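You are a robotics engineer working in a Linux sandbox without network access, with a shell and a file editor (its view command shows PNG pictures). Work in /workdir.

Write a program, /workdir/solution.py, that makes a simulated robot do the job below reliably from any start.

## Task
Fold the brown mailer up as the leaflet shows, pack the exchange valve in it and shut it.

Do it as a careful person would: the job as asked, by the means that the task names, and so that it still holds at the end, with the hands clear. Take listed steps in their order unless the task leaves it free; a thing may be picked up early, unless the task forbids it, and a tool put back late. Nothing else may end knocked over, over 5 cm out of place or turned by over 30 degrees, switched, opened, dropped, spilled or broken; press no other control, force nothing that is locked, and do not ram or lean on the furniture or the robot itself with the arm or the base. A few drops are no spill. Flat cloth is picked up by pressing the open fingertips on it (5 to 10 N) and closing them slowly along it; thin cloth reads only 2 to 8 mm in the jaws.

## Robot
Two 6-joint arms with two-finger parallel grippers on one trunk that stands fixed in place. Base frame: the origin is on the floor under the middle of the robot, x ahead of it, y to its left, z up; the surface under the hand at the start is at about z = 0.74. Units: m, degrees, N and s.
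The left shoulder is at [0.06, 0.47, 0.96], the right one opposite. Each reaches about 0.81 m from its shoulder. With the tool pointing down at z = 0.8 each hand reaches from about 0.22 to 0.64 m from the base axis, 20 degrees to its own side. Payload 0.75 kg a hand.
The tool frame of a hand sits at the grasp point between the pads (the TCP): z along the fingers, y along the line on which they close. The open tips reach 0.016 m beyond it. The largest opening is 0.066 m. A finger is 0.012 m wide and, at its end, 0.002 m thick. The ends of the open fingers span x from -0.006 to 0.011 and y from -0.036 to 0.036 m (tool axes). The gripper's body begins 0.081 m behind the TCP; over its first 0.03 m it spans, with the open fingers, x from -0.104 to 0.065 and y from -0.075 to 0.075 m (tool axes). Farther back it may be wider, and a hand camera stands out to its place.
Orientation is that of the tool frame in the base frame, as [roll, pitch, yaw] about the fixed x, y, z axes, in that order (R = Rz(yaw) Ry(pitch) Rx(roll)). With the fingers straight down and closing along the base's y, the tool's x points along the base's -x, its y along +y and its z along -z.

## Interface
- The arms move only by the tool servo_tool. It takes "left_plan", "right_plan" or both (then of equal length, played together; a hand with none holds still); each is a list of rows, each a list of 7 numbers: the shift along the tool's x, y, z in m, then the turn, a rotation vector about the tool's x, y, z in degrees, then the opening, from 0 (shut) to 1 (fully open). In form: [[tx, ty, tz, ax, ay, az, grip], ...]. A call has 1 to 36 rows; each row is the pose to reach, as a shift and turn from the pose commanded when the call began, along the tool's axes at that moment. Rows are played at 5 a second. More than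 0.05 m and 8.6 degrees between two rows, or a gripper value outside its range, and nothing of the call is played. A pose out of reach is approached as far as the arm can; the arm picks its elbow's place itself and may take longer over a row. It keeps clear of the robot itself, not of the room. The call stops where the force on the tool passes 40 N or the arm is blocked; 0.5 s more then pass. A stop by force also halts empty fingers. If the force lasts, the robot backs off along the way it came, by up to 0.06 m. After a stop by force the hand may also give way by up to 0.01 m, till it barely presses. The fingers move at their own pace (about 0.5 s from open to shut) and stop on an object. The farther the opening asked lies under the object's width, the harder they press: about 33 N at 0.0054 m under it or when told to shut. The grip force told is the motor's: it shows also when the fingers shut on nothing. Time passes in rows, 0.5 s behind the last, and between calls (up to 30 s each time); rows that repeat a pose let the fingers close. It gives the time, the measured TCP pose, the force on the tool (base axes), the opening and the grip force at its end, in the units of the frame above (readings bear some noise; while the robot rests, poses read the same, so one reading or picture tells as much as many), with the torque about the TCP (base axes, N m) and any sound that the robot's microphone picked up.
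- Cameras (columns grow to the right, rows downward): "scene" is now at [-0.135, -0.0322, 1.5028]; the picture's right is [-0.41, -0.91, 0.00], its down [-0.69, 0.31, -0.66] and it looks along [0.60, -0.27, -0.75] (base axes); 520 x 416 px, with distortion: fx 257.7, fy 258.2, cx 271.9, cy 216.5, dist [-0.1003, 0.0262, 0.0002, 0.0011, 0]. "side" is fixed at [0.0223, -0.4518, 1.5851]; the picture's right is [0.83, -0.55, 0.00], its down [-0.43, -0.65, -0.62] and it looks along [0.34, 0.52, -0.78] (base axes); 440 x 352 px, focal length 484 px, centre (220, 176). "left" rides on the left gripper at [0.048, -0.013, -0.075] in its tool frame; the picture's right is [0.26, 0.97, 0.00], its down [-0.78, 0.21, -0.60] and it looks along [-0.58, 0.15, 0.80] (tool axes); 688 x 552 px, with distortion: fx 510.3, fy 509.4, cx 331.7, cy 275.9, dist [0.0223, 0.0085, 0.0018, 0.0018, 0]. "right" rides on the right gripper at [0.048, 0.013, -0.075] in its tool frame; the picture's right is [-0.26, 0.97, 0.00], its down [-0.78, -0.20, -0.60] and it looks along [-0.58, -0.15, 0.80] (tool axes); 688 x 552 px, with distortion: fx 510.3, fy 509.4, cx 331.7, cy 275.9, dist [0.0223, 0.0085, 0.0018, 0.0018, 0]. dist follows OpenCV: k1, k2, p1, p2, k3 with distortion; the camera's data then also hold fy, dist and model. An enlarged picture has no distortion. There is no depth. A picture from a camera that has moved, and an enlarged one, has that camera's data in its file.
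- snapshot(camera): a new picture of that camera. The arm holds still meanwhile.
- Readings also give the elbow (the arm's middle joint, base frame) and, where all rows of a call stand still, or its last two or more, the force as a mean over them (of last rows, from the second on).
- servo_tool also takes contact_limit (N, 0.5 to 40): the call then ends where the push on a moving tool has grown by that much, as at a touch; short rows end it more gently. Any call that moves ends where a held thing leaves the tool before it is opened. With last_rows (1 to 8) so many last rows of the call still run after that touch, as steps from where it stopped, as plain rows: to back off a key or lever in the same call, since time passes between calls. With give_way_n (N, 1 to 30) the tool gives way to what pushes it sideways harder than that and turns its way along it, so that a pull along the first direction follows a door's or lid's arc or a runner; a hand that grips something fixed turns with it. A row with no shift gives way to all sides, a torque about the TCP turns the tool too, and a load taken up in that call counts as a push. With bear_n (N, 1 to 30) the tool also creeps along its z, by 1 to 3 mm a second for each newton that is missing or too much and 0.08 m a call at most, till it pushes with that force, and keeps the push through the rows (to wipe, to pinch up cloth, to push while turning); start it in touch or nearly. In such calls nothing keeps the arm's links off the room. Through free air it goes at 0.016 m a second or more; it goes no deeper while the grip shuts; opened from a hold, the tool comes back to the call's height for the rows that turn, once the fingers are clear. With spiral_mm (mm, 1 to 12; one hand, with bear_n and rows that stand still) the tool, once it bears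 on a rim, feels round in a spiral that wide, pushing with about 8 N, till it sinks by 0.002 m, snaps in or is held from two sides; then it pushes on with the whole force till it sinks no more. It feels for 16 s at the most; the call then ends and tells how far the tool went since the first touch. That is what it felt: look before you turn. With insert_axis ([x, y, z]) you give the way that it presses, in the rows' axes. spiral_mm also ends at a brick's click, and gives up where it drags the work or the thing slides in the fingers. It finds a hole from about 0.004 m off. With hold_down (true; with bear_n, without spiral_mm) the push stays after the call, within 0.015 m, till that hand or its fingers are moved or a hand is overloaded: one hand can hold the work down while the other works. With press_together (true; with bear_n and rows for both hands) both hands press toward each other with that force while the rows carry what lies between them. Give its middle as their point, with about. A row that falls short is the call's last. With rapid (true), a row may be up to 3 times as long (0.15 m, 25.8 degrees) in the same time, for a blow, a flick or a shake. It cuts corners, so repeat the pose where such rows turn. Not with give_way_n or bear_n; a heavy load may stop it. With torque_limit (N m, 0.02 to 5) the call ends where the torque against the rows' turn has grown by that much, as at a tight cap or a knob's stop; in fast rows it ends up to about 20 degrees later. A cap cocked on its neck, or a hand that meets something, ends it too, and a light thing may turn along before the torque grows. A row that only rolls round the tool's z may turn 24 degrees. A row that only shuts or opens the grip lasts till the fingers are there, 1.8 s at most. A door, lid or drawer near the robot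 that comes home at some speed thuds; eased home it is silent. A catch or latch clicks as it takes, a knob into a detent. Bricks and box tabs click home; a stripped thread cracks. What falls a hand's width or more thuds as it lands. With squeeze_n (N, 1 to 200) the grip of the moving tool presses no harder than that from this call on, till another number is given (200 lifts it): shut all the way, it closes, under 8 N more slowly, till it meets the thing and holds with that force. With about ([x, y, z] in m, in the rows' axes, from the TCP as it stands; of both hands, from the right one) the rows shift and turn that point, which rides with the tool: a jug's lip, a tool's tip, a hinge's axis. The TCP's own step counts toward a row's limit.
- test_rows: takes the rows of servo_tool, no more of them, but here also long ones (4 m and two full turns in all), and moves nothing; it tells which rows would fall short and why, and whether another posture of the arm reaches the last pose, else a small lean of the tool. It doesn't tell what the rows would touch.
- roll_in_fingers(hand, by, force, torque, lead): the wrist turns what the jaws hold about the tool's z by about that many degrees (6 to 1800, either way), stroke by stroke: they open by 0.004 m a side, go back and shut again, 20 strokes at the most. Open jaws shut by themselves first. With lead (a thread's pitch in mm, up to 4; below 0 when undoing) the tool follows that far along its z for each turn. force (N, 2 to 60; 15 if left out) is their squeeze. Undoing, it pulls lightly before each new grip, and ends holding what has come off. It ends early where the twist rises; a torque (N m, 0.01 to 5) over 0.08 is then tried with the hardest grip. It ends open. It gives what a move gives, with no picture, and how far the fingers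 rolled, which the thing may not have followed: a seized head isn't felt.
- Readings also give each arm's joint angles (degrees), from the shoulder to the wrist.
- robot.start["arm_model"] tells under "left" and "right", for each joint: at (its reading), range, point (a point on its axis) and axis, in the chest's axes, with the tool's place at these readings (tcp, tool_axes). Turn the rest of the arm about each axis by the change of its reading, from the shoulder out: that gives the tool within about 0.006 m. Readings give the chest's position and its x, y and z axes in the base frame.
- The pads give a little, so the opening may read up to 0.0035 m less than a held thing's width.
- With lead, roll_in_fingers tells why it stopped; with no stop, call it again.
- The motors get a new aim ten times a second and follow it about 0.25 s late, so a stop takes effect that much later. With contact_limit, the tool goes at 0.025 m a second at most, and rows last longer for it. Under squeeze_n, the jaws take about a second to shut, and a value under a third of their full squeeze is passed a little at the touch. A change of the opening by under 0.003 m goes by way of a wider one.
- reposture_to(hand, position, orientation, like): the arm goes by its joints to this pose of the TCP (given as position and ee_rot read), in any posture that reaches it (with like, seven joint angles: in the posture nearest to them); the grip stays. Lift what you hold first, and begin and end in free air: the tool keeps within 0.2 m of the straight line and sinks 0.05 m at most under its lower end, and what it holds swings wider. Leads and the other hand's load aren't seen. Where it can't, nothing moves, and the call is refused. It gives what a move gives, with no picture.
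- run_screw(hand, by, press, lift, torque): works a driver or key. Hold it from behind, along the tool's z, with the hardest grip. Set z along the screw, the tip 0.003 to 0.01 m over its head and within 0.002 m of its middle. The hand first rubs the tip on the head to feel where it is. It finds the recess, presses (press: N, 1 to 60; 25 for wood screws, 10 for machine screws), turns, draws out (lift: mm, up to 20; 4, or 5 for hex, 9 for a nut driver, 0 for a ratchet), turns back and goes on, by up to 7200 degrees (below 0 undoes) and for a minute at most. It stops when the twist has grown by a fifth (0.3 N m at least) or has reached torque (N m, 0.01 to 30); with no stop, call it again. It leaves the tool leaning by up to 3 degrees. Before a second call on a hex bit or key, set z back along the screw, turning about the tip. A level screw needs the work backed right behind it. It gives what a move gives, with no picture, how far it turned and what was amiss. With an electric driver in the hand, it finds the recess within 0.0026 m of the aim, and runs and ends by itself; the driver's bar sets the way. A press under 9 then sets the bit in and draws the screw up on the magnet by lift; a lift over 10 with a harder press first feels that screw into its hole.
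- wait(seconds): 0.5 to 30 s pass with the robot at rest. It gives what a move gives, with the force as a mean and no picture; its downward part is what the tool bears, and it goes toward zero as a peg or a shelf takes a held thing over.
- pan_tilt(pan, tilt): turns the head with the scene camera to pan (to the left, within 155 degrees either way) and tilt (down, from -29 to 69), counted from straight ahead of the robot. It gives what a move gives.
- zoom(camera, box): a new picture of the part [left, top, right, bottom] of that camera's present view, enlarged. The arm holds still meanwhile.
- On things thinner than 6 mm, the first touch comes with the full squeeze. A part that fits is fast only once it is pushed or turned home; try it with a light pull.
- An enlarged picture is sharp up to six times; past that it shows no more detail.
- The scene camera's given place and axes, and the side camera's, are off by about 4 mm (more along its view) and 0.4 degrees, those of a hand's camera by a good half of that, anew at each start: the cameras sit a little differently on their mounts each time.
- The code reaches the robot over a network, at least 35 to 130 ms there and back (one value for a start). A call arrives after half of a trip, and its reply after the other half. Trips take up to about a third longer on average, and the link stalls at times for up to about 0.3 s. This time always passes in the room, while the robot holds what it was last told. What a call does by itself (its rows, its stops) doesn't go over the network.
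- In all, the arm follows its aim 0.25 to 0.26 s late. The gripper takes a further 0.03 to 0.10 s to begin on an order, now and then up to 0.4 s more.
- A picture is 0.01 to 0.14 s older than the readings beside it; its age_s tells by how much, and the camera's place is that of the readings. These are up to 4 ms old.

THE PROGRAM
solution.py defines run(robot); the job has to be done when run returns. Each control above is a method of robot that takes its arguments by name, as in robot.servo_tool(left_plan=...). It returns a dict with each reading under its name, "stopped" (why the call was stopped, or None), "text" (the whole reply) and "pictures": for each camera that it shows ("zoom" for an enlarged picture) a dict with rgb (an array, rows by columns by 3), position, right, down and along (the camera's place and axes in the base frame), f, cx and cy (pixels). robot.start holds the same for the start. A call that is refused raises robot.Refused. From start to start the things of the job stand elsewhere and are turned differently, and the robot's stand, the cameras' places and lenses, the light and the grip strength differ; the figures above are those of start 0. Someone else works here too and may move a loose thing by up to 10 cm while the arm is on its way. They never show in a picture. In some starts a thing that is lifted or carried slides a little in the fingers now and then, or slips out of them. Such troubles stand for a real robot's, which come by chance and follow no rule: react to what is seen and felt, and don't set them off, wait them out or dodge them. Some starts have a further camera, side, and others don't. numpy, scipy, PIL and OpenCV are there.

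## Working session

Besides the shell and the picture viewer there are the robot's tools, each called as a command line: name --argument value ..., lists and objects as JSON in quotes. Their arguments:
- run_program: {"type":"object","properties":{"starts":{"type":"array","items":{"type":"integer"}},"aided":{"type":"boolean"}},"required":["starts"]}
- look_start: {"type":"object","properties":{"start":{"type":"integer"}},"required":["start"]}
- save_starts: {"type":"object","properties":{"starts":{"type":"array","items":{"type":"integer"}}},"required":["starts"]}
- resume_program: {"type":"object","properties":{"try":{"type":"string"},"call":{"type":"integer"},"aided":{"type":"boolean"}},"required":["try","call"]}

Start 0 reads:
time_s: 0.0
left_position: [0.3428, 0.0832, 0.9928]
left_ee_rot: [178.9, -0.8, 179.7]
left_force: [0.6, -0.2, -0.1]
left_torque: [0.04, -0.01, 0.03]
left_width: 0.0658
left_finger_force: 0.1
left_joint angles: [53.8, 25.8, 0.0, 66.5, 0.0, 89.0, 53.4]
left_elbow: [0.1699, 0.3227, 1.2045]
right_position: [0.4079, -0.319, 1.024]
right_ee_rot: [-179.6, -1.1, -179.9]
right_force: [0.7, -0.2, 0.0]
right_torque: [-0.01, 0.0, 0.04]
right_width: 0.066
right_finger_force: 0.0
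right_joint angles: [23.4, 4.8, 0.0, 91.0, 0.1, 85.4, 23.3]
right_elbow: [0.1351, -0.4376, 1.2552]
chest position: [-0.0, -0.0001, 0.96]
chest axes: [[1.0, 0.0, 0.0], [0.0, 1.0, 0.0], [0.0, 0.0, 1.0]]
head pan, tilt: [-24.1, 48.8]
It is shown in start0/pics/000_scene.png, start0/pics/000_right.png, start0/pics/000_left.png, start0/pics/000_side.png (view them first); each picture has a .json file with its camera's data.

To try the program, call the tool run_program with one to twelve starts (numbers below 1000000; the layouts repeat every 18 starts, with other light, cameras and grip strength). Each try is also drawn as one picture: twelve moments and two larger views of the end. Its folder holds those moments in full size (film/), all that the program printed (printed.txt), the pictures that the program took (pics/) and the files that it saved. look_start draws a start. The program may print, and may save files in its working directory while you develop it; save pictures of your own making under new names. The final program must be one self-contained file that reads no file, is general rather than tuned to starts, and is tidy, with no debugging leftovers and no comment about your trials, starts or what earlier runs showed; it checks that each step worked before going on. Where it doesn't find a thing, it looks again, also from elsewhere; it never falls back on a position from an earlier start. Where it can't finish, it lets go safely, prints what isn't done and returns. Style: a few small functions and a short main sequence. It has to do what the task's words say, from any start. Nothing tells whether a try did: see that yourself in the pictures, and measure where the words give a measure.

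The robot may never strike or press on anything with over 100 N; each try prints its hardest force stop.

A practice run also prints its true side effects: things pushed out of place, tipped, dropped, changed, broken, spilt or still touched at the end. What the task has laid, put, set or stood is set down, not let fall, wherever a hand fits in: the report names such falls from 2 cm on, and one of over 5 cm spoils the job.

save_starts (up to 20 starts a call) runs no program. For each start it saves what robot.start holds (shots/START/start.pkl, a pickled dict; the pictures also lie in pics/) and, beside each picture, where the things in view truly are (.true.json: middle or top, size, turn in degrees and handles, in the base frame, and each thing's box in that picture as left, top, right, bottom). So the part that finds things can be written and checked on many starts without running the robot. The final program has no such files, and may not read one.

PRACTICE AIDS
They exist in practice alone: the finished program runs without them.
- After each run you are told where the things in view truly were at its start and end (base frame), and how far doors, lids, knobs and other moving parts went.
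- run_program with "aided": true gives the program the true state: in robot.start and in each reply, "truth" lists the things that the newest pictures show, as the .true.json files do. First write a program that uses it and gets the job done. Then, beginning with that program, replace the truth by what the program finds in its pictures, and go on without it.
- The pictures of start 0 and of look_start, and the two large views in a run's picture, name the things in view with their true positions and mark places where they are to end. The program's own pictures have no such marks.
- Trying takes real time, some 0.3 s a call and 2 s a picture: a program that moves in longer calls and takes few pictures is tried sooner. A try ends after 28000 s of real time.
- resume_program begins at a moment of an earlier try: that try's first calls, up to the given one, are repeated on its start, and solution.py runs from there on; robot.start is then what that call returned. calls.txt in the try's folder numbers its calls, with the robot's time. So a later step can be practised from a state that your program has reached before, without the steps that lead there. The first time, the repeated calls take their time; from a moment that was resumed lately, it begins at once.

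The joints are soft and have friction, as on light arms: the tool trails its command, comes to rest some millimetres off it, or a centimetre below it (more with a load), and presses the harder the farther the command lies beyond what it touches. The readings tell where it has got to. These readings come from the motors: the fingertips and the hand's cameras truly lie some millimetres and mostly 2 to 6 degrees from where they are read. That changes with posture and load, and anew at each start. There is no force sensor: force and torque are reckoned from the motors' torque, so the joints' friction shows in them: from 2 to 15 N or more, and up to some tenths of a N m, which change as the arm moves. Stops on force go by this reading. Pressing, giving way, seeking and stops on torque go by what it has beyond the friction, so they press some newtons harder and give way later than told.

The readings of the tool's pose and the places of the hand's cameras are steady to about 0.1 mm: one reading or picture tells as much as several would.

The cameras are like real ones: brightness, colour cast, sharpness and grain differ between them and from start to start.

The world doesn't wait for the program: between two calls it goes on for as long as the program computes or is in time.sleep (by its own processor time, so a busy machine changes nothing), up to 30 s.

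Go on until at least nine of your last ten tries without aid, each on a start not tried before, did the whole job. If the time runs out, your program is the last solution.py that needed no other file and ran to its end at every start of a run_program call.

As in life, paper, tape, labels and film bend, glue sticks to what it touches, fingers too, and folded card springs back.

```bash
cd /workdir; ls -laR . | head -50; cat start0/pics/*.json; nproc; free -g; python3 -V
```

```text
.:
total 16
drwxr-xr-x  4 agent agent 4096 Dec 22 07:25 .
drwxr-xr-x 22 root  root  4096 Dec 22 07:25 ..
drwxr-xr-x  2 agent agent 4096 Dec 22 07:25 pics
drwxr-xr-x  3 agent agent 4096 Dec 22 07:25 start0

./pics:
total 8
drwxr-xr-x 2 agent agent 4096 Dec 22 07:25 .
drwxr-xr-x 4 agent agent 4096 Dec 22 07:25 ..

./start0:
total 12
drwxr-xr-x 3 agent agent 4096 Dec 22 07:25 .
drwxr-xr-x 4 agent agent 4096 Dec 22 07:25 ..
drwxr-xr-x 2 agent agent 4096 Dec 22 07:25 pics

./start0/pics:
total 1388
drwxr-xr-x 2 agent agent   4096 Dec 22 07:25 .
drwxr-xr-x 3 agent agent   4096 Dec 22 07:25 ..
-rw-r--r-- 1 agent agent    274 Jan  1  1970 000_left.json
-rw-r--r-- 1 agent agent 454943 Jan  1  1970 000_left.png
-rw-r--r-- 1 agent agent    276 Jan  1  1970 000_right.json
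-rw-r--r-- 1 agent agent 403859 Jan  1  1970 000_right.png
-rw-r--r-- 1 agent agent    277 Jan  1  1970 000_scene.json
-rw-r--r-- 1 agent agent 282545 Jan  1  1970 000_scene.png
-rw-r--r-- 1 agent agent    197 Jan  1  1970 000_side.json
-rw-r--r-- 1 agent agent 245999 Jan  1  1970 000_side.png
{"position": [0.2959, 0.0707, 1.0669], "right": [-0.2498, 0.9681, 0.0203], "down": [0.7849, 0.1901, 0.5897], "along": [0.567, 0.1633, -0.8073], "f": 510.3, "cx": 331.7, "cy": 275.9, "fy": 509.4, "dist": [0.0223, 0.0085, 0.0018, 0.0018, 0], "model": "radial", "age_s": 0.015}{"position": [0.3614, -0.306, 1.0998], "right": [0.2543, 0.967, -0.0129], "down": [0.7869, -0.1991, 0.5841], "along": [0.5623, -0.1587, -0.8115], "f": 510.3, "cx": 331.7, "cy": 275.9, "fy": 509.4, "dist": [0.0223, 0.0085, 0.0018, 0.0018, 0], "model": "radial", "age_s": 0.029}{"position": [-0.135, -0.0322, 1.5028], "right": [-0.4081, -0.913, 0.0], "down": [-0.6871, 0.3071, -0.6584], "along": [0.6011, -0.2687, -0.7527], "f": 257.7, "cx": 271.9, "cy": 216.5, "fy": 258.2, "dist": [-0.1003, 0.0262, 0.0002, 0.0011, 0], "model": "radial", "age_s": 0.019}{"position": [0.0223, -0.4518, 1.5851], "right": [0.8326, -0.5538, 0.0], "down": [-0.434, -0.6525, -0.6212], "along": [0.344, 0.5172, -0.7837], "f": 483.6, "cx": 220.0, "cy": 176.0, "age_s": 0.114}2
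               total        used        free      shared  buff/cache   available
Mem:               3           0           3           0           0           3
Swap:              0           0           0
Python 3.13.15
```

View /workdir/start0/pics/000_scene.png

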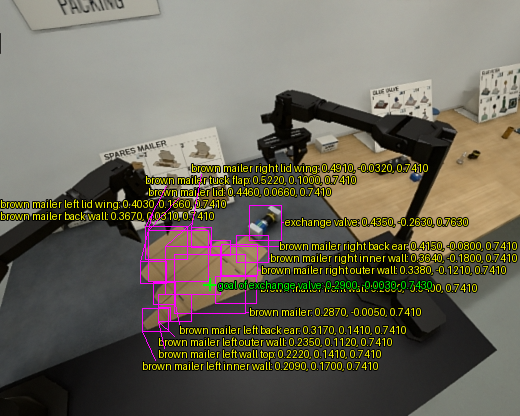

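View /workdir/start0/pics/000_right.png

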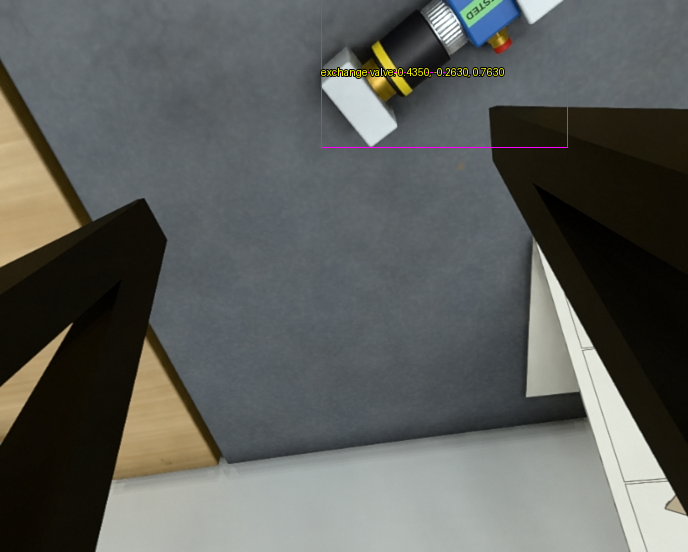

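View /workdir/start0/pics/000_left.png

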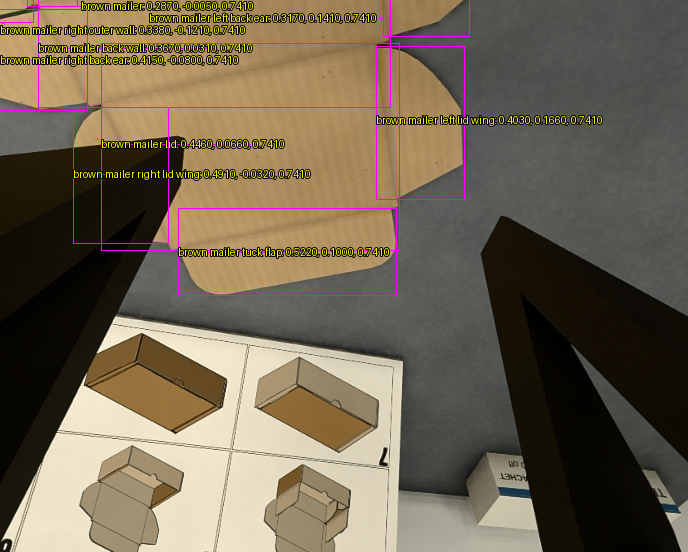

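View /workdir/start0/pics/000_side.png

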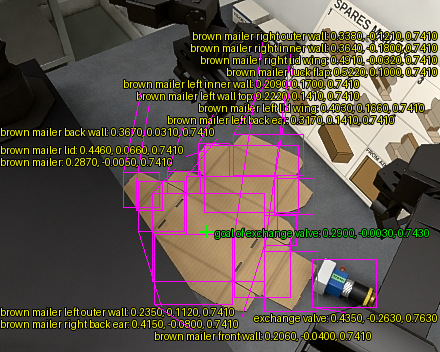

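save_starts --starts '[0,1,2,3,4,5,6,7,8,9,10,11,12,13,14,15,16,17]'

```text
shots/0: start.pkl, pics/000_scene.true.json, pics/000_right.true.json, pics/000_left.true.json, pics/000_side.true.json
shots/1: start.pkl, pics/000_scene.true.json, pics/000_right.true.json, pics/000_left.true.json, pics/000_side.true.json
shots/2: start.pkl, pics/000_scene.true.json, pics/000_right.true.json, pics/000_left.true.json, pics/000_side.true.json
shots/3: start.pkl, pics/000_scene.true.json, pics/000_right.true.json, pics/000_left.true.json, pics/000_side.true.json
shots/4: start.pkl, pics/000_scene.true.json, pics/000_right.true.json, pics/000_left.true.json, pics/000_side.true.json
shots/5: start.pkl, pics/000_scene.true.json, pics/000_right.true.json, pics/000_left.true.json, pics/000_side.true.json
shots/6: start.pkl, pics/000_scene.true.json, pics/000_right.true.json, pics/000_left.true.json, pics/000_side.true.json
shots/7: start.pkl, pics/000_scene.true.json, pics/000_right.true.json, pics/000_left.true.json, pics/000_side.true.json
shots/8: start.pkl, pics/000_scene.true.json, pics/000_right.true.json, pics/000_left.true.json, pics/000_side.true.json
shots/9: start.pkl, pics/000_scene.true.json, pics/000_right.true.json, pics/000_left.true.json, pics/000_side.true.json
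shots/10: start.pkl, pics/000_scene.true.json, pics/000_right.true.json, pics/000_left.true.json, pics/000_side.true.json
shots/11: start.pkl, pics/000_scene.true.json, pics/000_right.true.json, pics/000_left.true.json, pics/000_side.true.json
shots/12: start.pkl, pics/000_scene.true.json, pics/000_right.true.json, pics/000_left.true.json, pics/000_side.true.json
shots/13: start.pkl, pics/000_scene.true.json, pics/000_right.true.json, pics/000_left.true.json, pics/000_side.true.json
shots/14: start.pkl, pics/000_scene.true.json, pics/000_right.true.json, pics/000_left.true.json, pics/000_side.true.json
shots/15: start.pkl, pics/000_scene.true.json, pics/000_right.true.json, pics/000_left.true.json, pics/000_side.true.json
shots/16: start.pkl, pics/000_scene.true.json, pics/000_right.true.json, pics/000_left.true.json, pics/000_side.true.json
shots/17: start.pkl, pics/000_scene.true.json, pics/000_right.true.json, pics/000_left.true.json, pics/000_side.true.json
```

```bash
cd /workdir; ls -R shots/0; cat shots/0/pics/000_scene.true.json; echo; python3 -c "
import pickle
s=pickle.load(open('shots/0/start.pkl','rb'))
for k,v in s.items():
    if k=='pictures':
        for c,p in v.items(): print(c,{a:(b if a!='rgb' else b.shape) for a,b in p.items()})
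    else: print(k,':',v)
"
```

```text
shots/0:
pics
start.pkl

shots/0/pics:
000_left.json
000_left.png
000_left.true.json
000_right.json
000_right.png
000_right.true.json
000_scene.json
000_scene.png
000_scene.true.json
000_side.json
000_side.png
000_side.true.json
{"time_s": 0.0, "things": [{"name": "brown mailer", "centre": [0.287, -0.005, 0.741], "size": [0.196, 0.118, 0.003], "yaw": -66.0, "tilt": 0, "foot_top_z": [0.74, 0.743], "box": [174, 254, 245, 313]}, {"name": "exchange valve", "centre": [0.435, -0.263, 0.763], "size": [0.132, 0.05, 0.046], "yaw": -63.0, "tilt": 0, "foot_top_z": [0.74, 0.786], "box": [249, 205, 281, 240]}, {"name": "brown mailer inside", "top": [0.29, -0.003, 0.743], "size": [0.152, 0.091], "yaw": -66.0}, {"name": "brown mailer back wall", "centre": [0.367, 0.031, 0.741], "moves": "turns", "axis": [0.41, -0.91, 0.0], "pivot": [0.341, 0.019, 0.741], "now": -0.0, "shut_open": [90.0, 0.0], "box": [165, 246, 220, 294]}, {"name": "brown mailer left back ear", "centre": [0.317, 0.141, 0.741], "handles": [[0.305, 0.159, 0.741]], "moves": "turns", "axis": [0.91, 0.41, 0.0], "pivot": [0.329, 0.118, 0.741], "now": 0.0, "shut_open": [90.0, 0.0], "box": [153, 282, 175, 304]}, {"name": "brown mailer left lid wing", "centre": [0.403, 0.166, 0.741], "handles": [[0.407, 0.189, 0.741]], "moves": "turns", "axis": [0.91, 0.41, 0.0], "pivot": [0.409, 0.145, 0.741], "now": 0.0, "shut_open": [90.0, 0.0], "box": [140, 261, 166, 283]}, {"name": "brown mailer lid", "centre": [0.446, 0.066, 0.741], "moves": "turns", "axis": [0.41, -0.91, 0.0], "pivot": [0.394, 0.043, 0.741], "now": -0.0, "shut_open": [90.0, 0.0], "box": [148, 230, 208, 281]}, {"name": "brown mailer left outer wall", "centre": [0.235, 0.112, 0.741], "moves": "turns", "axis": [0.91, 0.41, 0.0], "pivot":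 [0.247, 0.085, 0.741], "now": -0.0, "shut_open": [90.0, 0.0], "box": [158, 294, 191, 321]}, {"name": "brown mailer left wall top", "centre": [0.222, 0.141, 0.741], "moves": "turns", "axis": [0.91, 0.41, 0.0], "pivot": [0.223, 0.138, 0.741], "now": 0.0, "shut_open": [90.0, 0.0], "box": [158, 307, 170, 321]}, {"name": "brown mailer left inner wall", "centre": [0.209, 0.17, 0.741], "handles": [[0.2, 0.189, 0.741]], "moves": "turns", "axis": [0.91, 0.41, 0.0], "pivot": [0.221, 0.144, 0.741], "now": 0.0, "shut_open": [90.0, 0.0], "box": [142, 308, 168, 331]}, {"name": "brown mailer tuck flap", "centre": [0.522, 0.1, 0.741], "handles": [[0.538, 0.107, 0.741]], "moves": "turns", "axis": [0.41, -0.91, 0.0], "pivot": [0.498, 0.089, 0.741], "now": -0.0, "shut_open": [90.0, 0.0], "box": [145, 226, 187, 259]}, {"name": "brown mailer right back ear", "centre": [0.415, -0.08, 0.741], "handles": [[0.42, -0.101, 0.741]], "moves": "turns", "axis": [-0.91, -0.41, 0.0], "pivot": [0.406, -0.055, 0.741], "now": 0.0, "shut_open": [90.0, 0.0], "box": [210, 240, 230, 255]}, {"name": "brown mailer front wall", "centre": [0.206, -0.04, 0.741], "moves": "turns", "axis": [-0.41, 0.91, 0.0], "pivot": [0.233, -0.029, 0.741], "now": 0.0, "shut_open": [90.0, 0.0], "box": [215, 276, 256, 303]}, {"name": "brown mailer right lid wing", "centre": [0.491, -0.032, 0.741], "handles": [[0.511, -0.045, 0.741]], "moves": "turns", "axis": [-0.91, -0.41, 0.0], "pivot": [0.48, -0.014, 0.741], "now": 0.0, "shut_open": [90.0, 0.0], "box": [191, 227, 211, 247]}, {"name": "brown mailer right inner wall", "centre": [0.364, -0.18, 0.741], "handles": [[0.373, -0.199, 0.741]], "moves": "turns", "axis": [-0.91, -0.41, 0.0], "pivot": [0.353, -0.154, 0.741], "now": 0.0, "shut_open": [90.0, 0.0], "box": [236, 235, 268, 262]},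 {"name": "brown mailer right outer wall", "centre": [0.338, -0.121, 0.741], "moves": "turns", "axis": [-0.91, -0.41, 0.0], "pivot": [0.327, -0.095, 0.741], "now": -0.0, "shut_open": [90.0, 0.0], "box": [221, 244, 257, 275]}]}
stopped : None
text : time_s: 0.0
left_position: [0.3428, 0.0832, 0.9928]
left_ee_rot: [178.9, -0.8, 179.7]
left_force: [0.6, -0.2, -0.1]
left_torque: [0.04, -0.01, 0.03]
left_width: 0.0658
left_finger_force: 0.1
left_joint angles: [53.8, 25.8, 0.0, 66.5, 0.0, 89.0, 53.4]
left_elbow: [0.1699, 0.3227, 1.2045]
right_position: [0.4079, -0.319, 1.024]
right_ee_rot: [-179.6, -1.1, -179.9]
right_force: [0.7, -0.2, 0.0]
right_torque: [-0.01, 0.0, 0.04]
right_width: 0.066
right_finger_force: 0.0
right_joint angles: [23.4, 4.8, 0.0, 91.0, 0.1, 85.4, 23.3]
right_elbow: [0.1351, -0.4376, 1.2552]
chest position: [-0.0, -0.0001, 0.96]
chest axes: [[1.0, 0.0, 0.0], [0.0, 1.0, 0.0], [0.0, 0.0, 1.0]]
head pan, tilt: [-24.1, 48.8]
time_s : 0.0
left_position : [0.3428, 0.0832, 0.9928]
left_ee_rot : [178.9, -0.8, 179.7]
left_force : [0.6, -0.2, -0.1]
left_torque : [0.04, -0.01, 0.03]
left_width : 0.0658
left_finger_force : 0.1
left_joint angles : [53.8, 25.8, 0.0, 66.5, 0.0, 89.0, 53.4]
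left_elbow : [0.1699, 0.3227, 1.2045]
right_position : [0.4079, -0.319, 1.024]
right_ee_rot : [-179.6, -1.1, -179.9]
right_force : [0.7, -0.2, 0.0]
right_torque : [-0.01, 0.0, 0.04]
right_width : 0.066
right_finger_force : 0.0
right_joint angles : [23.4, 4.8, 0.0, 91.0, 0.1, 85.4, 23.3]
right_elbow : [0.1351, -0.4376, 1.2552]
chest position : [-0.0, -0.0001, 0.96]
chest axes : [[1.0, 0.0, 0.0], [0.0, 1.0, 0.0], [0.0, 0.0, 1.0]]
head pan, tilt : [-24.1, 48.8]
scene {'position': array([-0.135 , -0.0322,  1.5028]), 'right': array([-0.4081, -0.913 ,  0.    ]), 'down': array([-0.6871,  0.3071, -0.6584]), 'along': array([ 0.6011, -0.2687, -0.7527]), 'f': 257.7, 'cx': 271.9, 'cy': 216.5, 'fy': 258.2, 'dist': array([-0.1003,  0.0262,  0.0002,  0.0011,  0.    ]), 'model': 'radial', 'age_s': 0.019, 'rgb': (416, 520, 3)}
right {'position': array([ 0.3614, -0.306 ,  1.0998]), 'right': array([ 0.2543,  0.967 , -0.0129]), 'down': array([ 0.7869, -0.1991,  0.5841]), 'along': array([ 0.5623, -0.1587, -0.8115]), 'f': 510.3, 'cx': 331.7, 'cy': 275.9, 'fy': 509.4, 'dist': array([0.0223, 0.0085, 0.0018, 0.0018, 0.    ]), 'model': 'radial', 'age_s': 0.029, 'rgb': (552, 688, 3)}
left {'position': array([0.2959, 0.0707, 1.0669]), 'right': array([-0.2498,  0.9681,  0.0203]), 'down': array([0.7849, 0.1901, 0.5897]), 'along': array([ 0.567 ,  0.1633, -0.8073]), 'f': 510.3, 'cx': 331.7, 'cy': 275.9, 'fy': 509.4, 'dist': array([0.0223, 0.0085, 0.0018, 0.0018, 0.    ]), 'model': 'radial', 'age_s': 0.015, 'rgb': (552, 688, 3)}
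side {'position': array([ 0.0223, -0.4518,  1.5851]), 'right': array([ 0.8326, -0.5538,  0.    ]), 'down': array([-0.434 , -0.6525, -0.6212]), 'along': array([ 0.344 ,  0.5172, -0.7837]), 'f': 483.6, 'cx': 220.0, 'cy': 176.0, 'age_s': 0.114, 'rgb': (352, 440, 3)}
arm_model : {'left': {'at': [53.82, 25.76, 0.0, 66.54, 0.03, 89.04, 53.45], 'range': [[-175.0, 175.0], [-104.0, 70.0], [0.0, 0.0], [2.0, 178.0], [-175.0, 175.0], [-105.0, 126.0], [-175.0, 175.0]], 'point': [[0.06, 0.47, -0.0481], [0.06, 0.47, 0.0], [0.06, 0.47, 0.0], [0.1686, 0.3215, 0.2443], [0.2866, 0.1602, 0.2363], [0.3456, 0.0795, 0.2322], [0.3441, 0.0815, 0.1275]], 'axis': [[0.0, 0.0, -1.0], [0.8072, 0.5903, 0.0], [0.0, 0.0, 0.0], [0.8072, 0.5903, 0.0], [-0.5899, 0.8065, 0.0402], [0.8071, 0.5904, -0.0005], [0.0143, -0.0187, 0.9997]], 'slides': [False, False, False, False, False, False, False], 'tcp': [0.3428, 0.0832, 0.0326], 'tool_axes': [[-0.9999, 0.0055, 0.0136], [0.0058, 0.9998, 0.0186], [-0.0135, 0.0187, -0.9997]]}, 'right': {'at': [23.44, 4.81, 0.0, 90.96, 0.06, 85.42, 23.26], 'range': [[-175.0, 175.0], [-104.0, 70.0], [0.0, 0.0], [2.0, 178.0], [-175.0, 175.0], [-105.0, 126.0], [-175.0, 175.0]], 'point': [[0.06, -0.47, -0.048], [0.06, -0.47, 0.0], [0.06, -0.47, 0.0], [0.1375, -0.4364, 0.2939], [0.3201, -0.3572, 0.2739], [0.4114, -0.3177, 0.2638], [0.4093, -0.3184, 0.1591]], 'axis': [[0.0, 0.0, 1.0], [-0.3977, 0.9175, 0.0], [0.0, 0.0, 0.0], [-0.3977, 0.9175, 0.0], [0.9129, 0.3957, -0.1005], [-0.3977, 0.9175, 0.001], [-0.0194, -0.0074, -0.9998]], 'slides': [False, False, False, False, False, False, False], 'tcp': [0.4076, -0.3191, 0.0641], 'tool_axes': [[-0.9998, -0.0022, 0.0187], [-0.0023, 1.0, -0.0073], [-0.0186, -0.0074, -0.9998]]}}
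```

```bash
cd /workdir; mkdir -p w; cat > w/m1.py <<'E'
import pickle, json, numpy as np, cv2
from PIL import Image
ims=[]
for i in range(18):
    s=pickle.load(open(f'shots/{i}/start.pkl','rb'))
    ims.append(s['pictures']['scene']['rgb'])
    t=json.load(open(f'shots/{i}/pics/000_scene.true.json'))['things']
    d={x['name']:x for x in t}
    m=d.get('brown mailer',{}); v=d.get('exchange valve',{}); ins=d.get('brown mailer inside',{})
    print(i,m.get('centre'),m.get('size'),m.get('yaw'),'| in',ins.get('size'),'| v',v.get('centre'),v.get('size'),v.get('yaw'),[n for n in d if 'mailer' not in n and 'valve' not in n], s['head pan, tilt'], s['pictures']['scene']['position'], s['left_position'], s['right_position'], list(s['pictures']))
for k in range(3):
    g=np.vstack([np.hstack(ims[k*6+r*3:k*6+r*3+3]) for r in range(2)])
    Image.fromarray(g).save(f'w/scenes{k}.png')
E
python3 w/m1.py
```

```text
0 [0.287, -0.005, 0.741] [0.196, 0.118, 0.003] -66.0 | in [0.152, 0.091] | v [0.435, -0.263, 0.763] [0.132, 0.05, 0.046] -63.0 [] [-24.1, 48.8] [-0.135  -0.0322  1.5028] [0.3428, 0.0832, 0.9928] [0.4079, -0.319, 1.024] ['scene', 'right', 'left', 'side']
1 [0.265, 0.113, 0.741] [0.196, 0.118, 0.003] -101.0 | in [0.152, 0.091] | v [0.387, -0.107, 0.763] [0.132, 0.05, 0.046] -39.0 [] [-1.2, 52.5] [-0.1317 -0.0016  1.4978] [0.3462, 0.2748, 0.9735] [0.2823, -0.0573, 1.0609] ['scene', 'right', 'left', 'side']
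2 [0.373, 0.084, 0.741] [0.196, 0.118, 0.003] -58.0 | in [0.152, 0.091] | v [0.346, -0.184, 0.763] [0.132, 0.05, 0.046] 104.0 [] [16.1, 53.5] [-0.1356  0.0206  1.4965] [0.3622, 0.2082, 0.9658] [0.334, -0.1131, 1.0147] ['scene', 'right', 'left', 'side']
3 [0.3, 0.086, 0.741] [0.196, 0.118, 0.003] -120.0 | in [0.152, 0.091] | v [0.3, -0.204, 0.763] [0.132, 0.05, 0.046] -70.0 [] [-4.1, 58.0] [-0.1375 -0.005   1.4909] [0.307, 0.1769, 1.0717] [0.3254, -0.1364, 0.9916] ['scene', 'right', 'left', 'side']
4 [0.32, 0.021, 0.741] [0.196, 0.118, 0.003] -83.0 | in [0.152, 0.091] | v [0.491, -0.175, 0.763] [0.132, 0.05, 0.046] 6.0 [] [-22.4, 63.0] [-0.1482 -0.0243  1.485 ] [0.3302, 0.1259, 1.0339] [0.3207, -0.1485, 1.0226] ['scene', 'right', 'left', 'side']
5 [0.29, 0.057, 0.741] [0.196, 0.118, 0.003] -82.0 | in [0.152, 0.091] | v [0.504, -0.209, 0.763] [0.132, 0.05, 0.046] 159.0 [] [9.8, 60.8] [-0.1416  0.0113  1.4875] [0.3298, 0.1258, 0.9855] [0.3288, -0.1291, 0.9909] ['scene', 'right', 'left', 'side']
6 [0.335, 0.174, 0.741] [0.196, 0.118, 0.003] -121.0 | in [0.152, 0.091] | v [0.417, -0.123, 0.763] [0.132, 0.05, 0.046] -163.0 [] [5.3, 50.1] [-0.1297  0.0071  1.501 ] [0.3989, 0.2949, 1.0167] [0.2811, -0.06, 0.9431] ['scene', 'right', 'left', 'side']
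7 [0.283, 0.228, 0.741] [0.196, 0.118, 0.003] -122.0 | in [0.152, 0.091] | v [0.423, -0.093, 0.763] [0.132, 0.05, 0.046] 27.0 [] [25.4, 52.9] [-0.1393  0.0322  1.4973] [0.3108, 0.3552, 1.0593] [0.2875, 0.0081, 1.0461] ['scene', 'right', 'left', 'side']
8 [0.372, 0.148, 0.741] [0.196, 0.118, 0.003] -87.0 | in [0.152, 0.091] | v [0.345, -0.143, 0.763] [0.132, 0.05, 0.046] 45.0 [] [-1.0, 46.6] [-1.2610e-01 -1.4000e-03  1.5059e+00] [0.3609, 0.2108, 1.0095] [0.3434, -0.078, 0.977] ['scene', 'right', 'left', 'side']
9 [0.331, 0.122, 0.741] [0.196, 0.118, 0.003] -91.0 | in [0.152, 0.091] | v [0.255, -0.172, 0.763] [0.132, 0.05, 0.046] 132.0 [] [2.2, 48.3] [-0.1278  0.003   1.5035] [0.364, 0.2056, 0.9721] [0.2745, -0.0892, 1.0718] ['scene', 'right', 'left', 'side']
10 [0.323, -0.024, 0.741] [0.196, 0.118, 0.003] -101.0 | in [0.152, 0.091] | v [0.445, -0.252, 0.763] [0.132, 0.05, 0.046] 21.0 [] [-10.4, 53.3] [-0.1336 -0.0135  1.4968] [0.3446, 0.0792, 1.0369] [0.4167, -0.3672, 1.0163] ['scene', 'right', 'left', 'side']
11 [0.262, 0.213, 0.741] [0.196, 0.118, 0.003] -87.0 | in [0.152, 0.091] | v [0.441, -0.13, 0.763] [0.132, 0.05, 0.046] -17.0 [] [12.7, 57.7] [-0.1388  0.0153  1.4912] [0.3995, 0.3749, 1.039] [0.2858, 0.0178, 0.9414] ['scene', 'right', 'left', 'side']
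12 [0.252, 0.181, 0.741] [0.196, 0.118, 0.003] -104.0 | in [0.152, 0.091] | v [0.503, -0.156, 0.763] [0.132, 0.05, 0.046] -174.0 ['armature needle', 'leaflet'] [-8.4, 65.3] [-0.1468 -0.0088  1.4825] [0.4349, 0.379, 0.9993] [0.3858, -0.6281, 1.0169] ['scene', 'right', 'left', 'side']
13 [0.303, 0.164, 0.741] [0.196, 0.118, 0.003] -111.0 | in [0.152, 0.091] | v [0.426, -0.125, 0.763] [0.132, 0.05, 0.046] -109.0 [] [8.8, 57.2] [-0.1374  0.0107  1.4919] [0.391, 0.2918, 1.0527] [0.3478, -0.0489, 0.9933] ['scene', 'right', 'left', 'side']
14 [0.3, -0.049, 0.741] [0.196, 0.118, 0.003] -99.0 | in [0.152, 0.091] | v [0.498, -0.265, 0.763] [0.132, 0.05, 0.046] -148.0 [] [-32.4, 55.2] [-0.1456 -0.0389  1.4944] [0.3517, 0.0279, 0.9948] [0.3737, -0.2843, 1.068] ['scene', 'right', 'left', 'side']
15 [0.295, 0.089, 0.741] [0.196, 0.118, 0.003] -109.0 | in [0.152, 0.091] | v [0.386, -0.307, 0.763] [0.132, 0.05, 0.046] 80.0 [] [3.6, 68.8] [-0.1507  0.0035  1.479 ] [0.3368, 0.1071, 0.9915] [0.313, -0.1648, 1.0514] ['scene', 'right', 'left', 'side']
16 [0.396, 0.105, 0.741] [0.196, 0.118, 0.003] -59.0 | in [0.152, 0.091] | v [0.577, -0.202, 0.763] [0.132, 0.05, 0.046] 105.0 ['armature needle'] [3.5, 46.4] [-0.1261  0.005   1.5062] [0.3736, 0.1861, 0.9878] [0.4183, -0.7634, 0.9805] ['scene', 'right', 'left', 'side']
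17 [0.281, 0.025, 0.741] [0.196, 0.118, 0.003] -84.0 | in [0.152, 0.091] | v [0.452, -0.28, 0.763] [0.132, 0.05, 0.046] -82.0 [] [-3.2, 61.2] [-0.1412 -0.0036  1.4871] [0.2734, 0.0954, 1.0598] [0.3955, -0.228, 0.9767] ['scene', 'right', 'left', 'side']
```

View /workdir/w/scenes0.png

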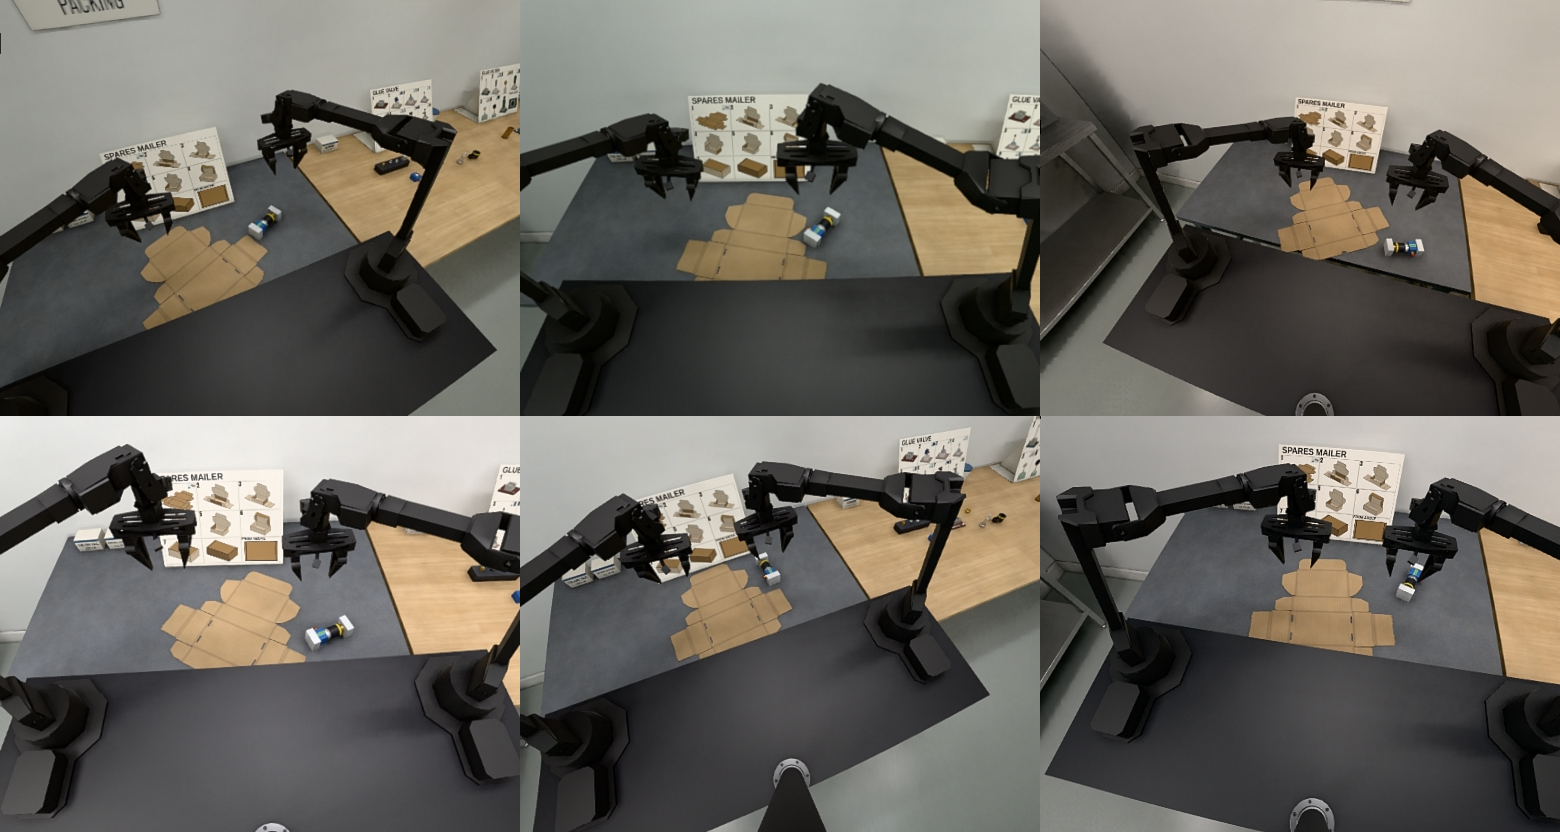

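```bash
cd /workdir; cat > solution.py <<'E'
import numpy as np
from scipy.spatial.transform import Rotation as Rot
def run(robot):
    s=robot.start
    print(s['text'])
    r=robot.reposture_to(hand='left',position=[0.25,0.45,1.05],orientation=[180,0,180])
    print(r['text'])
    r=robot.reposture_to(hand='right',position=[0.25,-0.45,1.05],orientation=[180,0,180])
    print(r['text'])
    r=robot.pan_tilt(pan=5,tilt=42)
    print(r['text'], list(r['pictures']))
    r=robot.snapshot(camera='scene')
    print(r['text'])
    r=robot.zoom(camera='scene',box=[180,120,360,260])
    print(r['text'])
    r=robot.zoom(camera='scene',box=[180,220,400,380])
    r=robot.zoom(camera='side',box=[200,0,440,200])
    print([m for m in dir(robot) if not m.startswith('_')])
E
```

```text
(no output)
```

run_program --starts '[5]' --aided true

```text
start 5: the program ran to its end; ended at 5 s after 7 calls; force stops 0; side effects: none; picture: runs/002_start5/film.png
truly, at the start (base frame, m): brown mailer middle [0.29, 0.057, 0.741], turned -82.0 degrees; exchange valve middle [0.504, -0.209, 0.763], turned 159.0 degrees; brown mailer inside top [0.294, 0.058, 0.743], turned -82.0 degrees; brown mailer right inner wall middle [0.318, -0.133, 0.741], turned to 0.0 degrees (shut 90.0, open 0.0); brown mailer left back ear middle [0.359, 0.189, 0.741], turned to 0.0 degrees (shut 90.0, open 0.0); brown mailer right wall top middle [0.313, -0.101, 0.741], turned to 0.0 degrees (shut 90.0, open 0.0); brown mailer back wall middle [0.377, 0.07, 0.741], turned to -0.0 degrees (shut 90.0, open 0.0); brown mailer left outer wall middle [0.272, 0.183, 0.741], turned to -0.0 degrees (shut 90.0, open 0.0); brown mailer right outer wall middle [0.308, -0.069, 0.741], turned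 to -0.0 degrees (shut 90.0, open 0.0); brown mailer left wall top middle [0.267, 0.215, 0.741], turned to 0.0 degrees (shut 90.0, open 0.0); brown mailer right back ear middle [0.393, -0.05, 0.741], turned to 0.0 degrees (shut 90.0, open 0.0); brown mailer right front ear middle [0.222, -0.075, 0.741], turned to -0.0 degrees (shut 90.0, open 0.0); brown mailer left lid wing middle [0.448, 0.189, 0.741], turned to 0.0 degrees (shut 90.0, open 0.0); brown mailer left inner wall middle [0.263, 0.247, 0.741], turned to 0.0 degrees (shut 90.0, open 0.0); brown mailer lid middle [0.463, 0.082, 0.741], turned to -0.0 degrees (shut 90.0, open 0.0); brown mailer left front ear middle [0.187, 0.164, 0.741], turned to -0.0 degrees (shut 90.0, open 0.0)
truly, at the end (base frame, m): brown mailer middle [0.29, 0.057, 0.741], turned -82.0 degrees; exchange valve middle [0.504, -0.209, 0.763], turned 159.0 degrees; brown mailer inside top [0.294, 0.058, 0.743], turned -82.0 degrees; brown mailer left inner wall middle [0.263, 0.247, 0.741], turned to 0.0 degrees (shut 90.0, open 0.0); brown mailer left wall top middle [0.267, 0.215, 0.741], turned to 0.0 degrees (shut 90.0, open 0.0); brown mailer left outer wall middle [0.272, 0.183, 0.741], turned to -0.0 degrees (shut 90.0, open 0.0); brown mailer left back ear middle [0.359, 0.189, 0.741], turned to 0.0 degrees (shut 90.0, open 0.0); brown mailer left front ear middle [0.187, 0.164, 0.741], turned to -0.0 degrees (shut 90.0, open 0.0); brown mailer right inner wall middle [0.318, -0.133, 0.741], turned to 0.0 degrees (shut 90.0, open 0.0); brown mailer left lid wing middle [0.448, 0.189, 0.741], turned to 0.0 degrees (shut 90.0, open 0.0)
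truly, parts that move: brown mailer right inner wall turns from 90 (shut) to 0 (open) degrees: 0 at the start, 0 to 0 on the way, 0 at the end; brown mailer left back ear turns from 90 (shut) to 0 (open) degrees: 0 at the start, 0 to 0 on the way, 0 at the end; brown mailer right wall top turns from 90 (shut) to 0 (open) degrees: 0 at the start, 0 to 0 on the way, 0 at the end; brown mailer back wall turns from 90 (shut) to 0 (open) degrees: -0 at the start, -0 to -0 on the way, -0 at the end; brown mailer left outer wall turns from 90 (shut) to 0 (open) degrees: -0 at the start, -0 to -0 on the way, -0 at the end; brown mailer right outer wall turns from 90 (shut) to 0 (open) degrees: -0 at the start, -0 to -0 on the way, -0 at the end; brown mailer left wall top turns from 90 (shut) to 0 (open) degrees: 0 at the start, 0 to 0 on the way, 0 at the end; brown mailer right back ear turns from 90 (shut) to 0 (open) degrees: 0 at the start, 0 to 0 on the way, 0 at the end
, -0.04]
right_width: 0.0661
right_finger_force: 0.1
right_joint angles: [51.8, 16.3, 0.0, 81.5, 0.0, 83.5, 51.5]
right_elbow: [0.1468, -0.3594, 1.2308]
chest position: [-0.0001, 0.0002, 0.9599]
chest axes: [[1.0, 0.0, 0.0], [0.0, 1.0, 0.0], [0.0, 0.0, 1.0]]
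head pan, tilt: [9.8, 60.8]
time_s: 1.7
left_position: [0.2512, 0.4497, 1.0481]
left_ee_rot: [179.9, -0.5, 179.9]
left_force: [2.8, -0.7, 1.0]
left_torque: [0.01, -0.02, 0.04]
left_width: 0.066
left_finger_force: 0.1
left_joint angles: [6.2, -31.4, 0.0, 121.3, -0.1, 90.7, 6.1]
left_elbow: [-0.0463, 0.4814, 1.2479]
right_position: [0.3289, -0.129, 0.9908]
right_ee_rot: [-179.0, -0.7, -179.8]
right_force: [0.2, 0.4, 0.0]
right_torque: [-0.04, -0.03, 0.01]
right_width: 0.0661
right_finger_force: 0.0
right_joint angles: [51.8, 16.3, 0.0, 81.6, 0.0, 83.4, 51.5]
right_elbow: [0.1468, -0.3594, 1.2308]
chest position: [-0.0001, 0.0002, 0.9599]
chest axes: [[1.0, 0.0001, 0.0], [-0.0001, 1.0, 0.0], [0.0, 0.0, 1.0]]
head pan, tilt: [9.8, 60.8]
time_s: 3.4
left_position: [0.2507, 0.4495, 1.0477]
left_ee_rot: [179.9, -0.5, 179.9]
left_force: [2.2, -1.4, 1.2]
left_torque: [0.04, 0.01, 0.03]
left_width: 0.066
left_finger_force: 0.0
left_joint angles: [6.2, -31.5, 0.0, 121.4, 0.0, 90.7, 6.0]
left_elbow: [-0.0463, 0.4814, 1.2479]
right_position: [0.2515, -0.448, 1.0486]
right_ee_rot: [-179.9, -0.6, -180.0]
right_force: [2.0, 1.0, 0.9]
right_torque: [0.01, -0.09, -0.07]
right_width: 0.0661
right_finger_force: 0.0
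right_joint angles: [6.5, -31.3, 0.0, 121.2, 0.0, 90.8, 6.5]
right_elbow: [-0.0432, -0.4805, 1.2482]
chest position: [-0.0001, 0.0002, 0.9599]
chest axes: [[1.0, -0.0001, 0.0], [0.0001, 1.0, 0.0], [0.0, 0.0, 1.0]]
head pan, tilt: [9.8, 60.8]
time_s: 4.7
left_position: [0.2509, 0.4494, 1.0474]
left_ee_rot: [179.9, -0.6, 179.9]
left_force: [1.9, -0.4, 2.1]
left_torque: [0.02, 0.01, 0.03]
left_width: 0.066
left_finger_force: 0.1
left_joint angles: [6.2, -31.5, 0.0, 121.5, 0.0, 90.7, 6.0]
left_elbow: [-0.0463, 0.4821, 1.2455]
right_position: [0.2505, -0.4484, 1.0478]
right_ee_rot: [-179.9, -0.6, -180.0]
right_force: [1.5, 0.5, 1.6]
right_torque: [0.01, -0.02, -0.07]
right_width: 0.0661
right_finger_force: 0.0
right_joint angles: [6.5, -31.5, 0.0, 121.4, 0.0, 90.8, 6.4]
right_elbow: [-0.0432, -0.4805, 1.2482]
chest position: [-0.0001, 0.0002, 0.9599]
chest axes: [[1.0, 0.0, 0.0], [0.0, 1.0, 0.0], [0.0, 0.0, 1.0]]
head pan, tilt: [5.0, 42.1] []
taken
2.83 times; it has an f, cx and cy of its own
['Refused', 'start']
```

```bash
cd /workdir; ls -R runs/002_start5; cat runs/002_start5/calls.txt; cat runs/002_start5/pics/*zoom*.json
```

```text
runs/002_start5:
calls.txt
film
film.png
pics
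printed.txt
solution.py

runs/002_start5/film:
00_0s.png
01_0s.png
02_0s.png
03_5s.png
04_5s.png
05_5s.png
06_5s.png
07_5s.png
08_5s.png
09_5s.png
10_5s.png
11_5s.png

runs/002_start5/pics:
000_left.json
000_left.png
000_right.json
000_right.png
000_scene.json
000_scene.png
000_side.json
000_side.png
004_scene.json
004_scene.png
005_zoom.json
005_zoom.png
006_zoom.json
006_zoom.png
007_zoom.json
007_zoom.png
1 1.7 s reposture_to
2 3.4 s reposture_to
3 4.7 s pan_tilt
4 4.8 s snapshot
5 4.8 s zoom
6 4.9 s zoom
7 5.0 s zoom
{"position": [-0.1228, 0.0073, 1.5124], "right": [0.0864, -0.9963, 0.0], "down": [-0.6677, -0.0579, -0.7422], "along": [0.7394, 0.0641, -0.6702], "f": 795.1, "cx": 266.0, "cy": 285.7, "age_s": 0.03}{"position": [-0.1228, 0.0073, 1.5124], "right": [0.0864, -0.9963, 0.0], "down": [-0.6677, -0.0579, -0.7422], "along": [0.7394, 0.0641, -0.6702], "f": 634.0, "cx": 216.7, "cy": 11.2, "age_s": 0.033}{"position": [0.2151, 0.6145, 1.4975], "right": [-0.9663, -0.2574, 0.0], "down": [-0.1864, 0.6997, -0.6897], "along": [0.1775, -0.6664, -0.7241], "f": 649.2, "cx": 52.8, "cy": 309.8, "age_s": 0.034}
```

View /workdir/runs/002_start5/film.png

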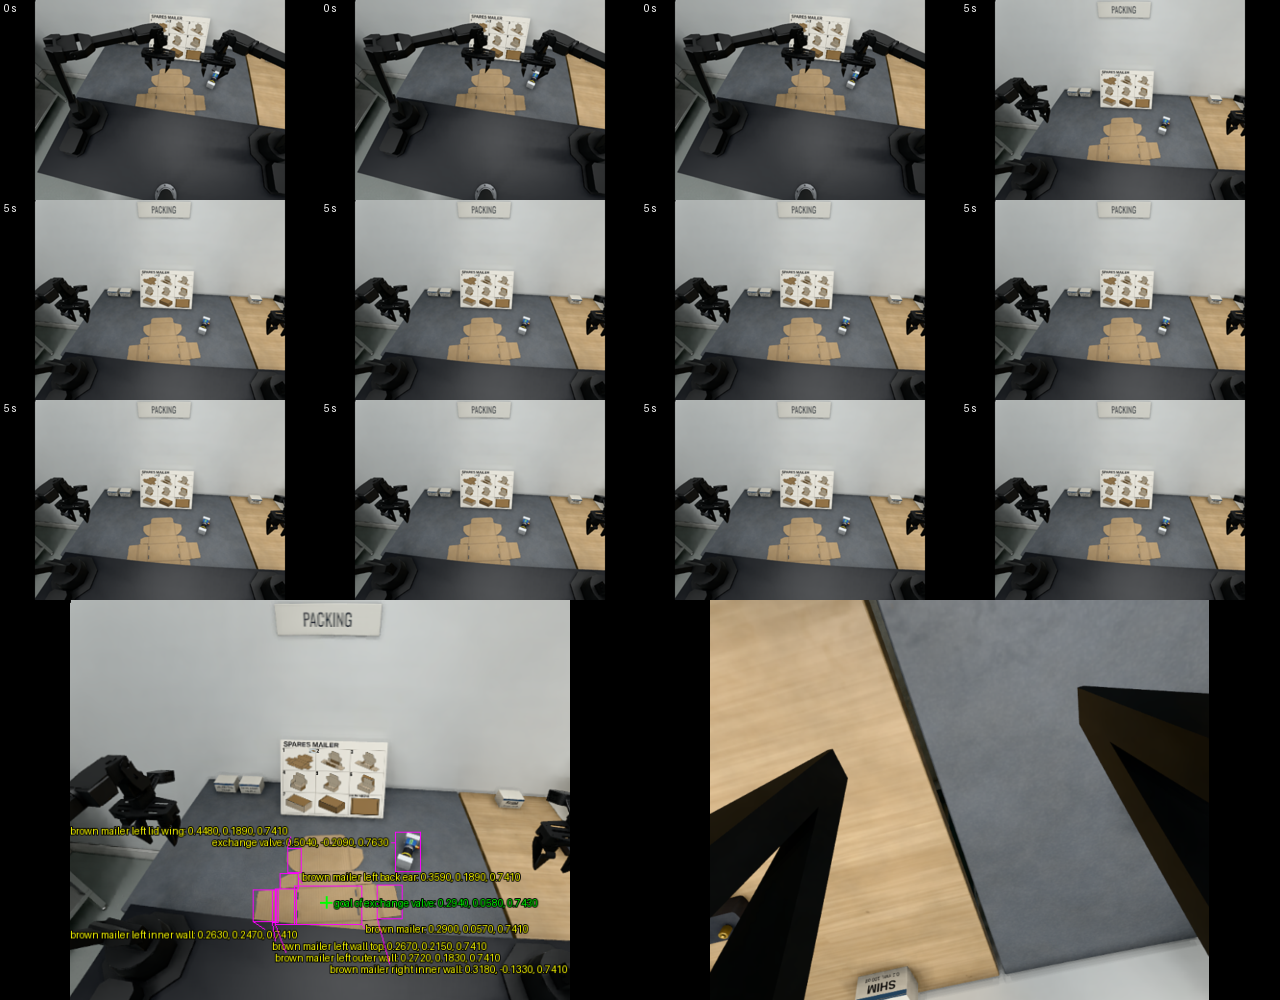

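View /workdir/runs/002_start5/pics/005_zoom.png

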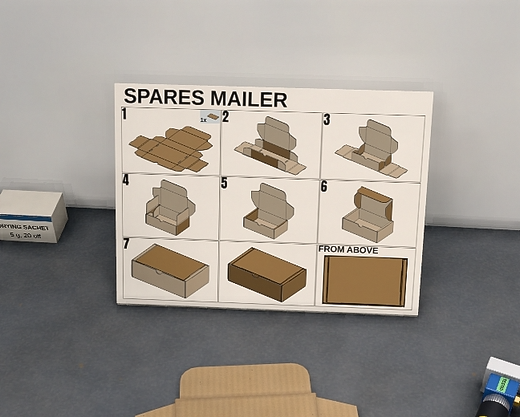

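View /workdir/runs/002_start5/pics/006_zoom.png

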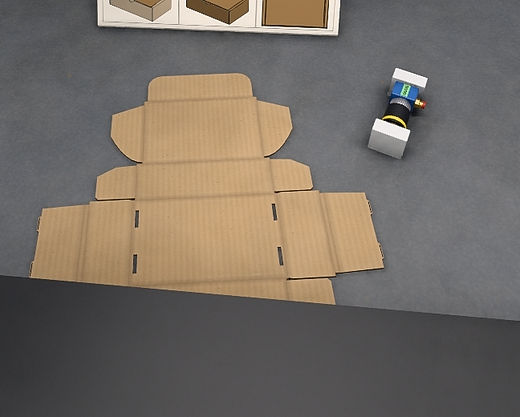

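```bash
cd /workdir; cat > solution.py <<'E'
import numpy as np
from scipy.spatial.transform import Rotation as Rot
def run(robot):
    s=robot.start
    r=robot.reposture_to(hand='left',position=[0.25,0.45,1.05],orientation=[180,0,180])
    r=robot.reposture_to(hand='right',position=[0.25,-0.45,1.05],orientation=[180,0,180])
    r=robot.pan_tilt(pan=5,tilt=42)
    for b in ([218,150,258,180],[252,150,292,180],[288,152,328,182],[218,174,258,204],[252,174,292,204],[288,176,328,206],[218,198,258,228],[252,198,292,228],[288,198,328,228]):
        r=robot.zoom(camera='scene',box=b)
    r=robot.reposture_to(hand='left',position=[0.25,0.06,1.1],orientation=[180,20,180])
    r=robot.snapshot(camera='left')
    r=robot.reposture_to(hand='left',position=[0.45,0.06,0.98],orientation=[180,10,180])
    r=robot.snapshot(camera='left')
    r=robot.snapshot(camera='side')
E
```

```text
(no output)
```

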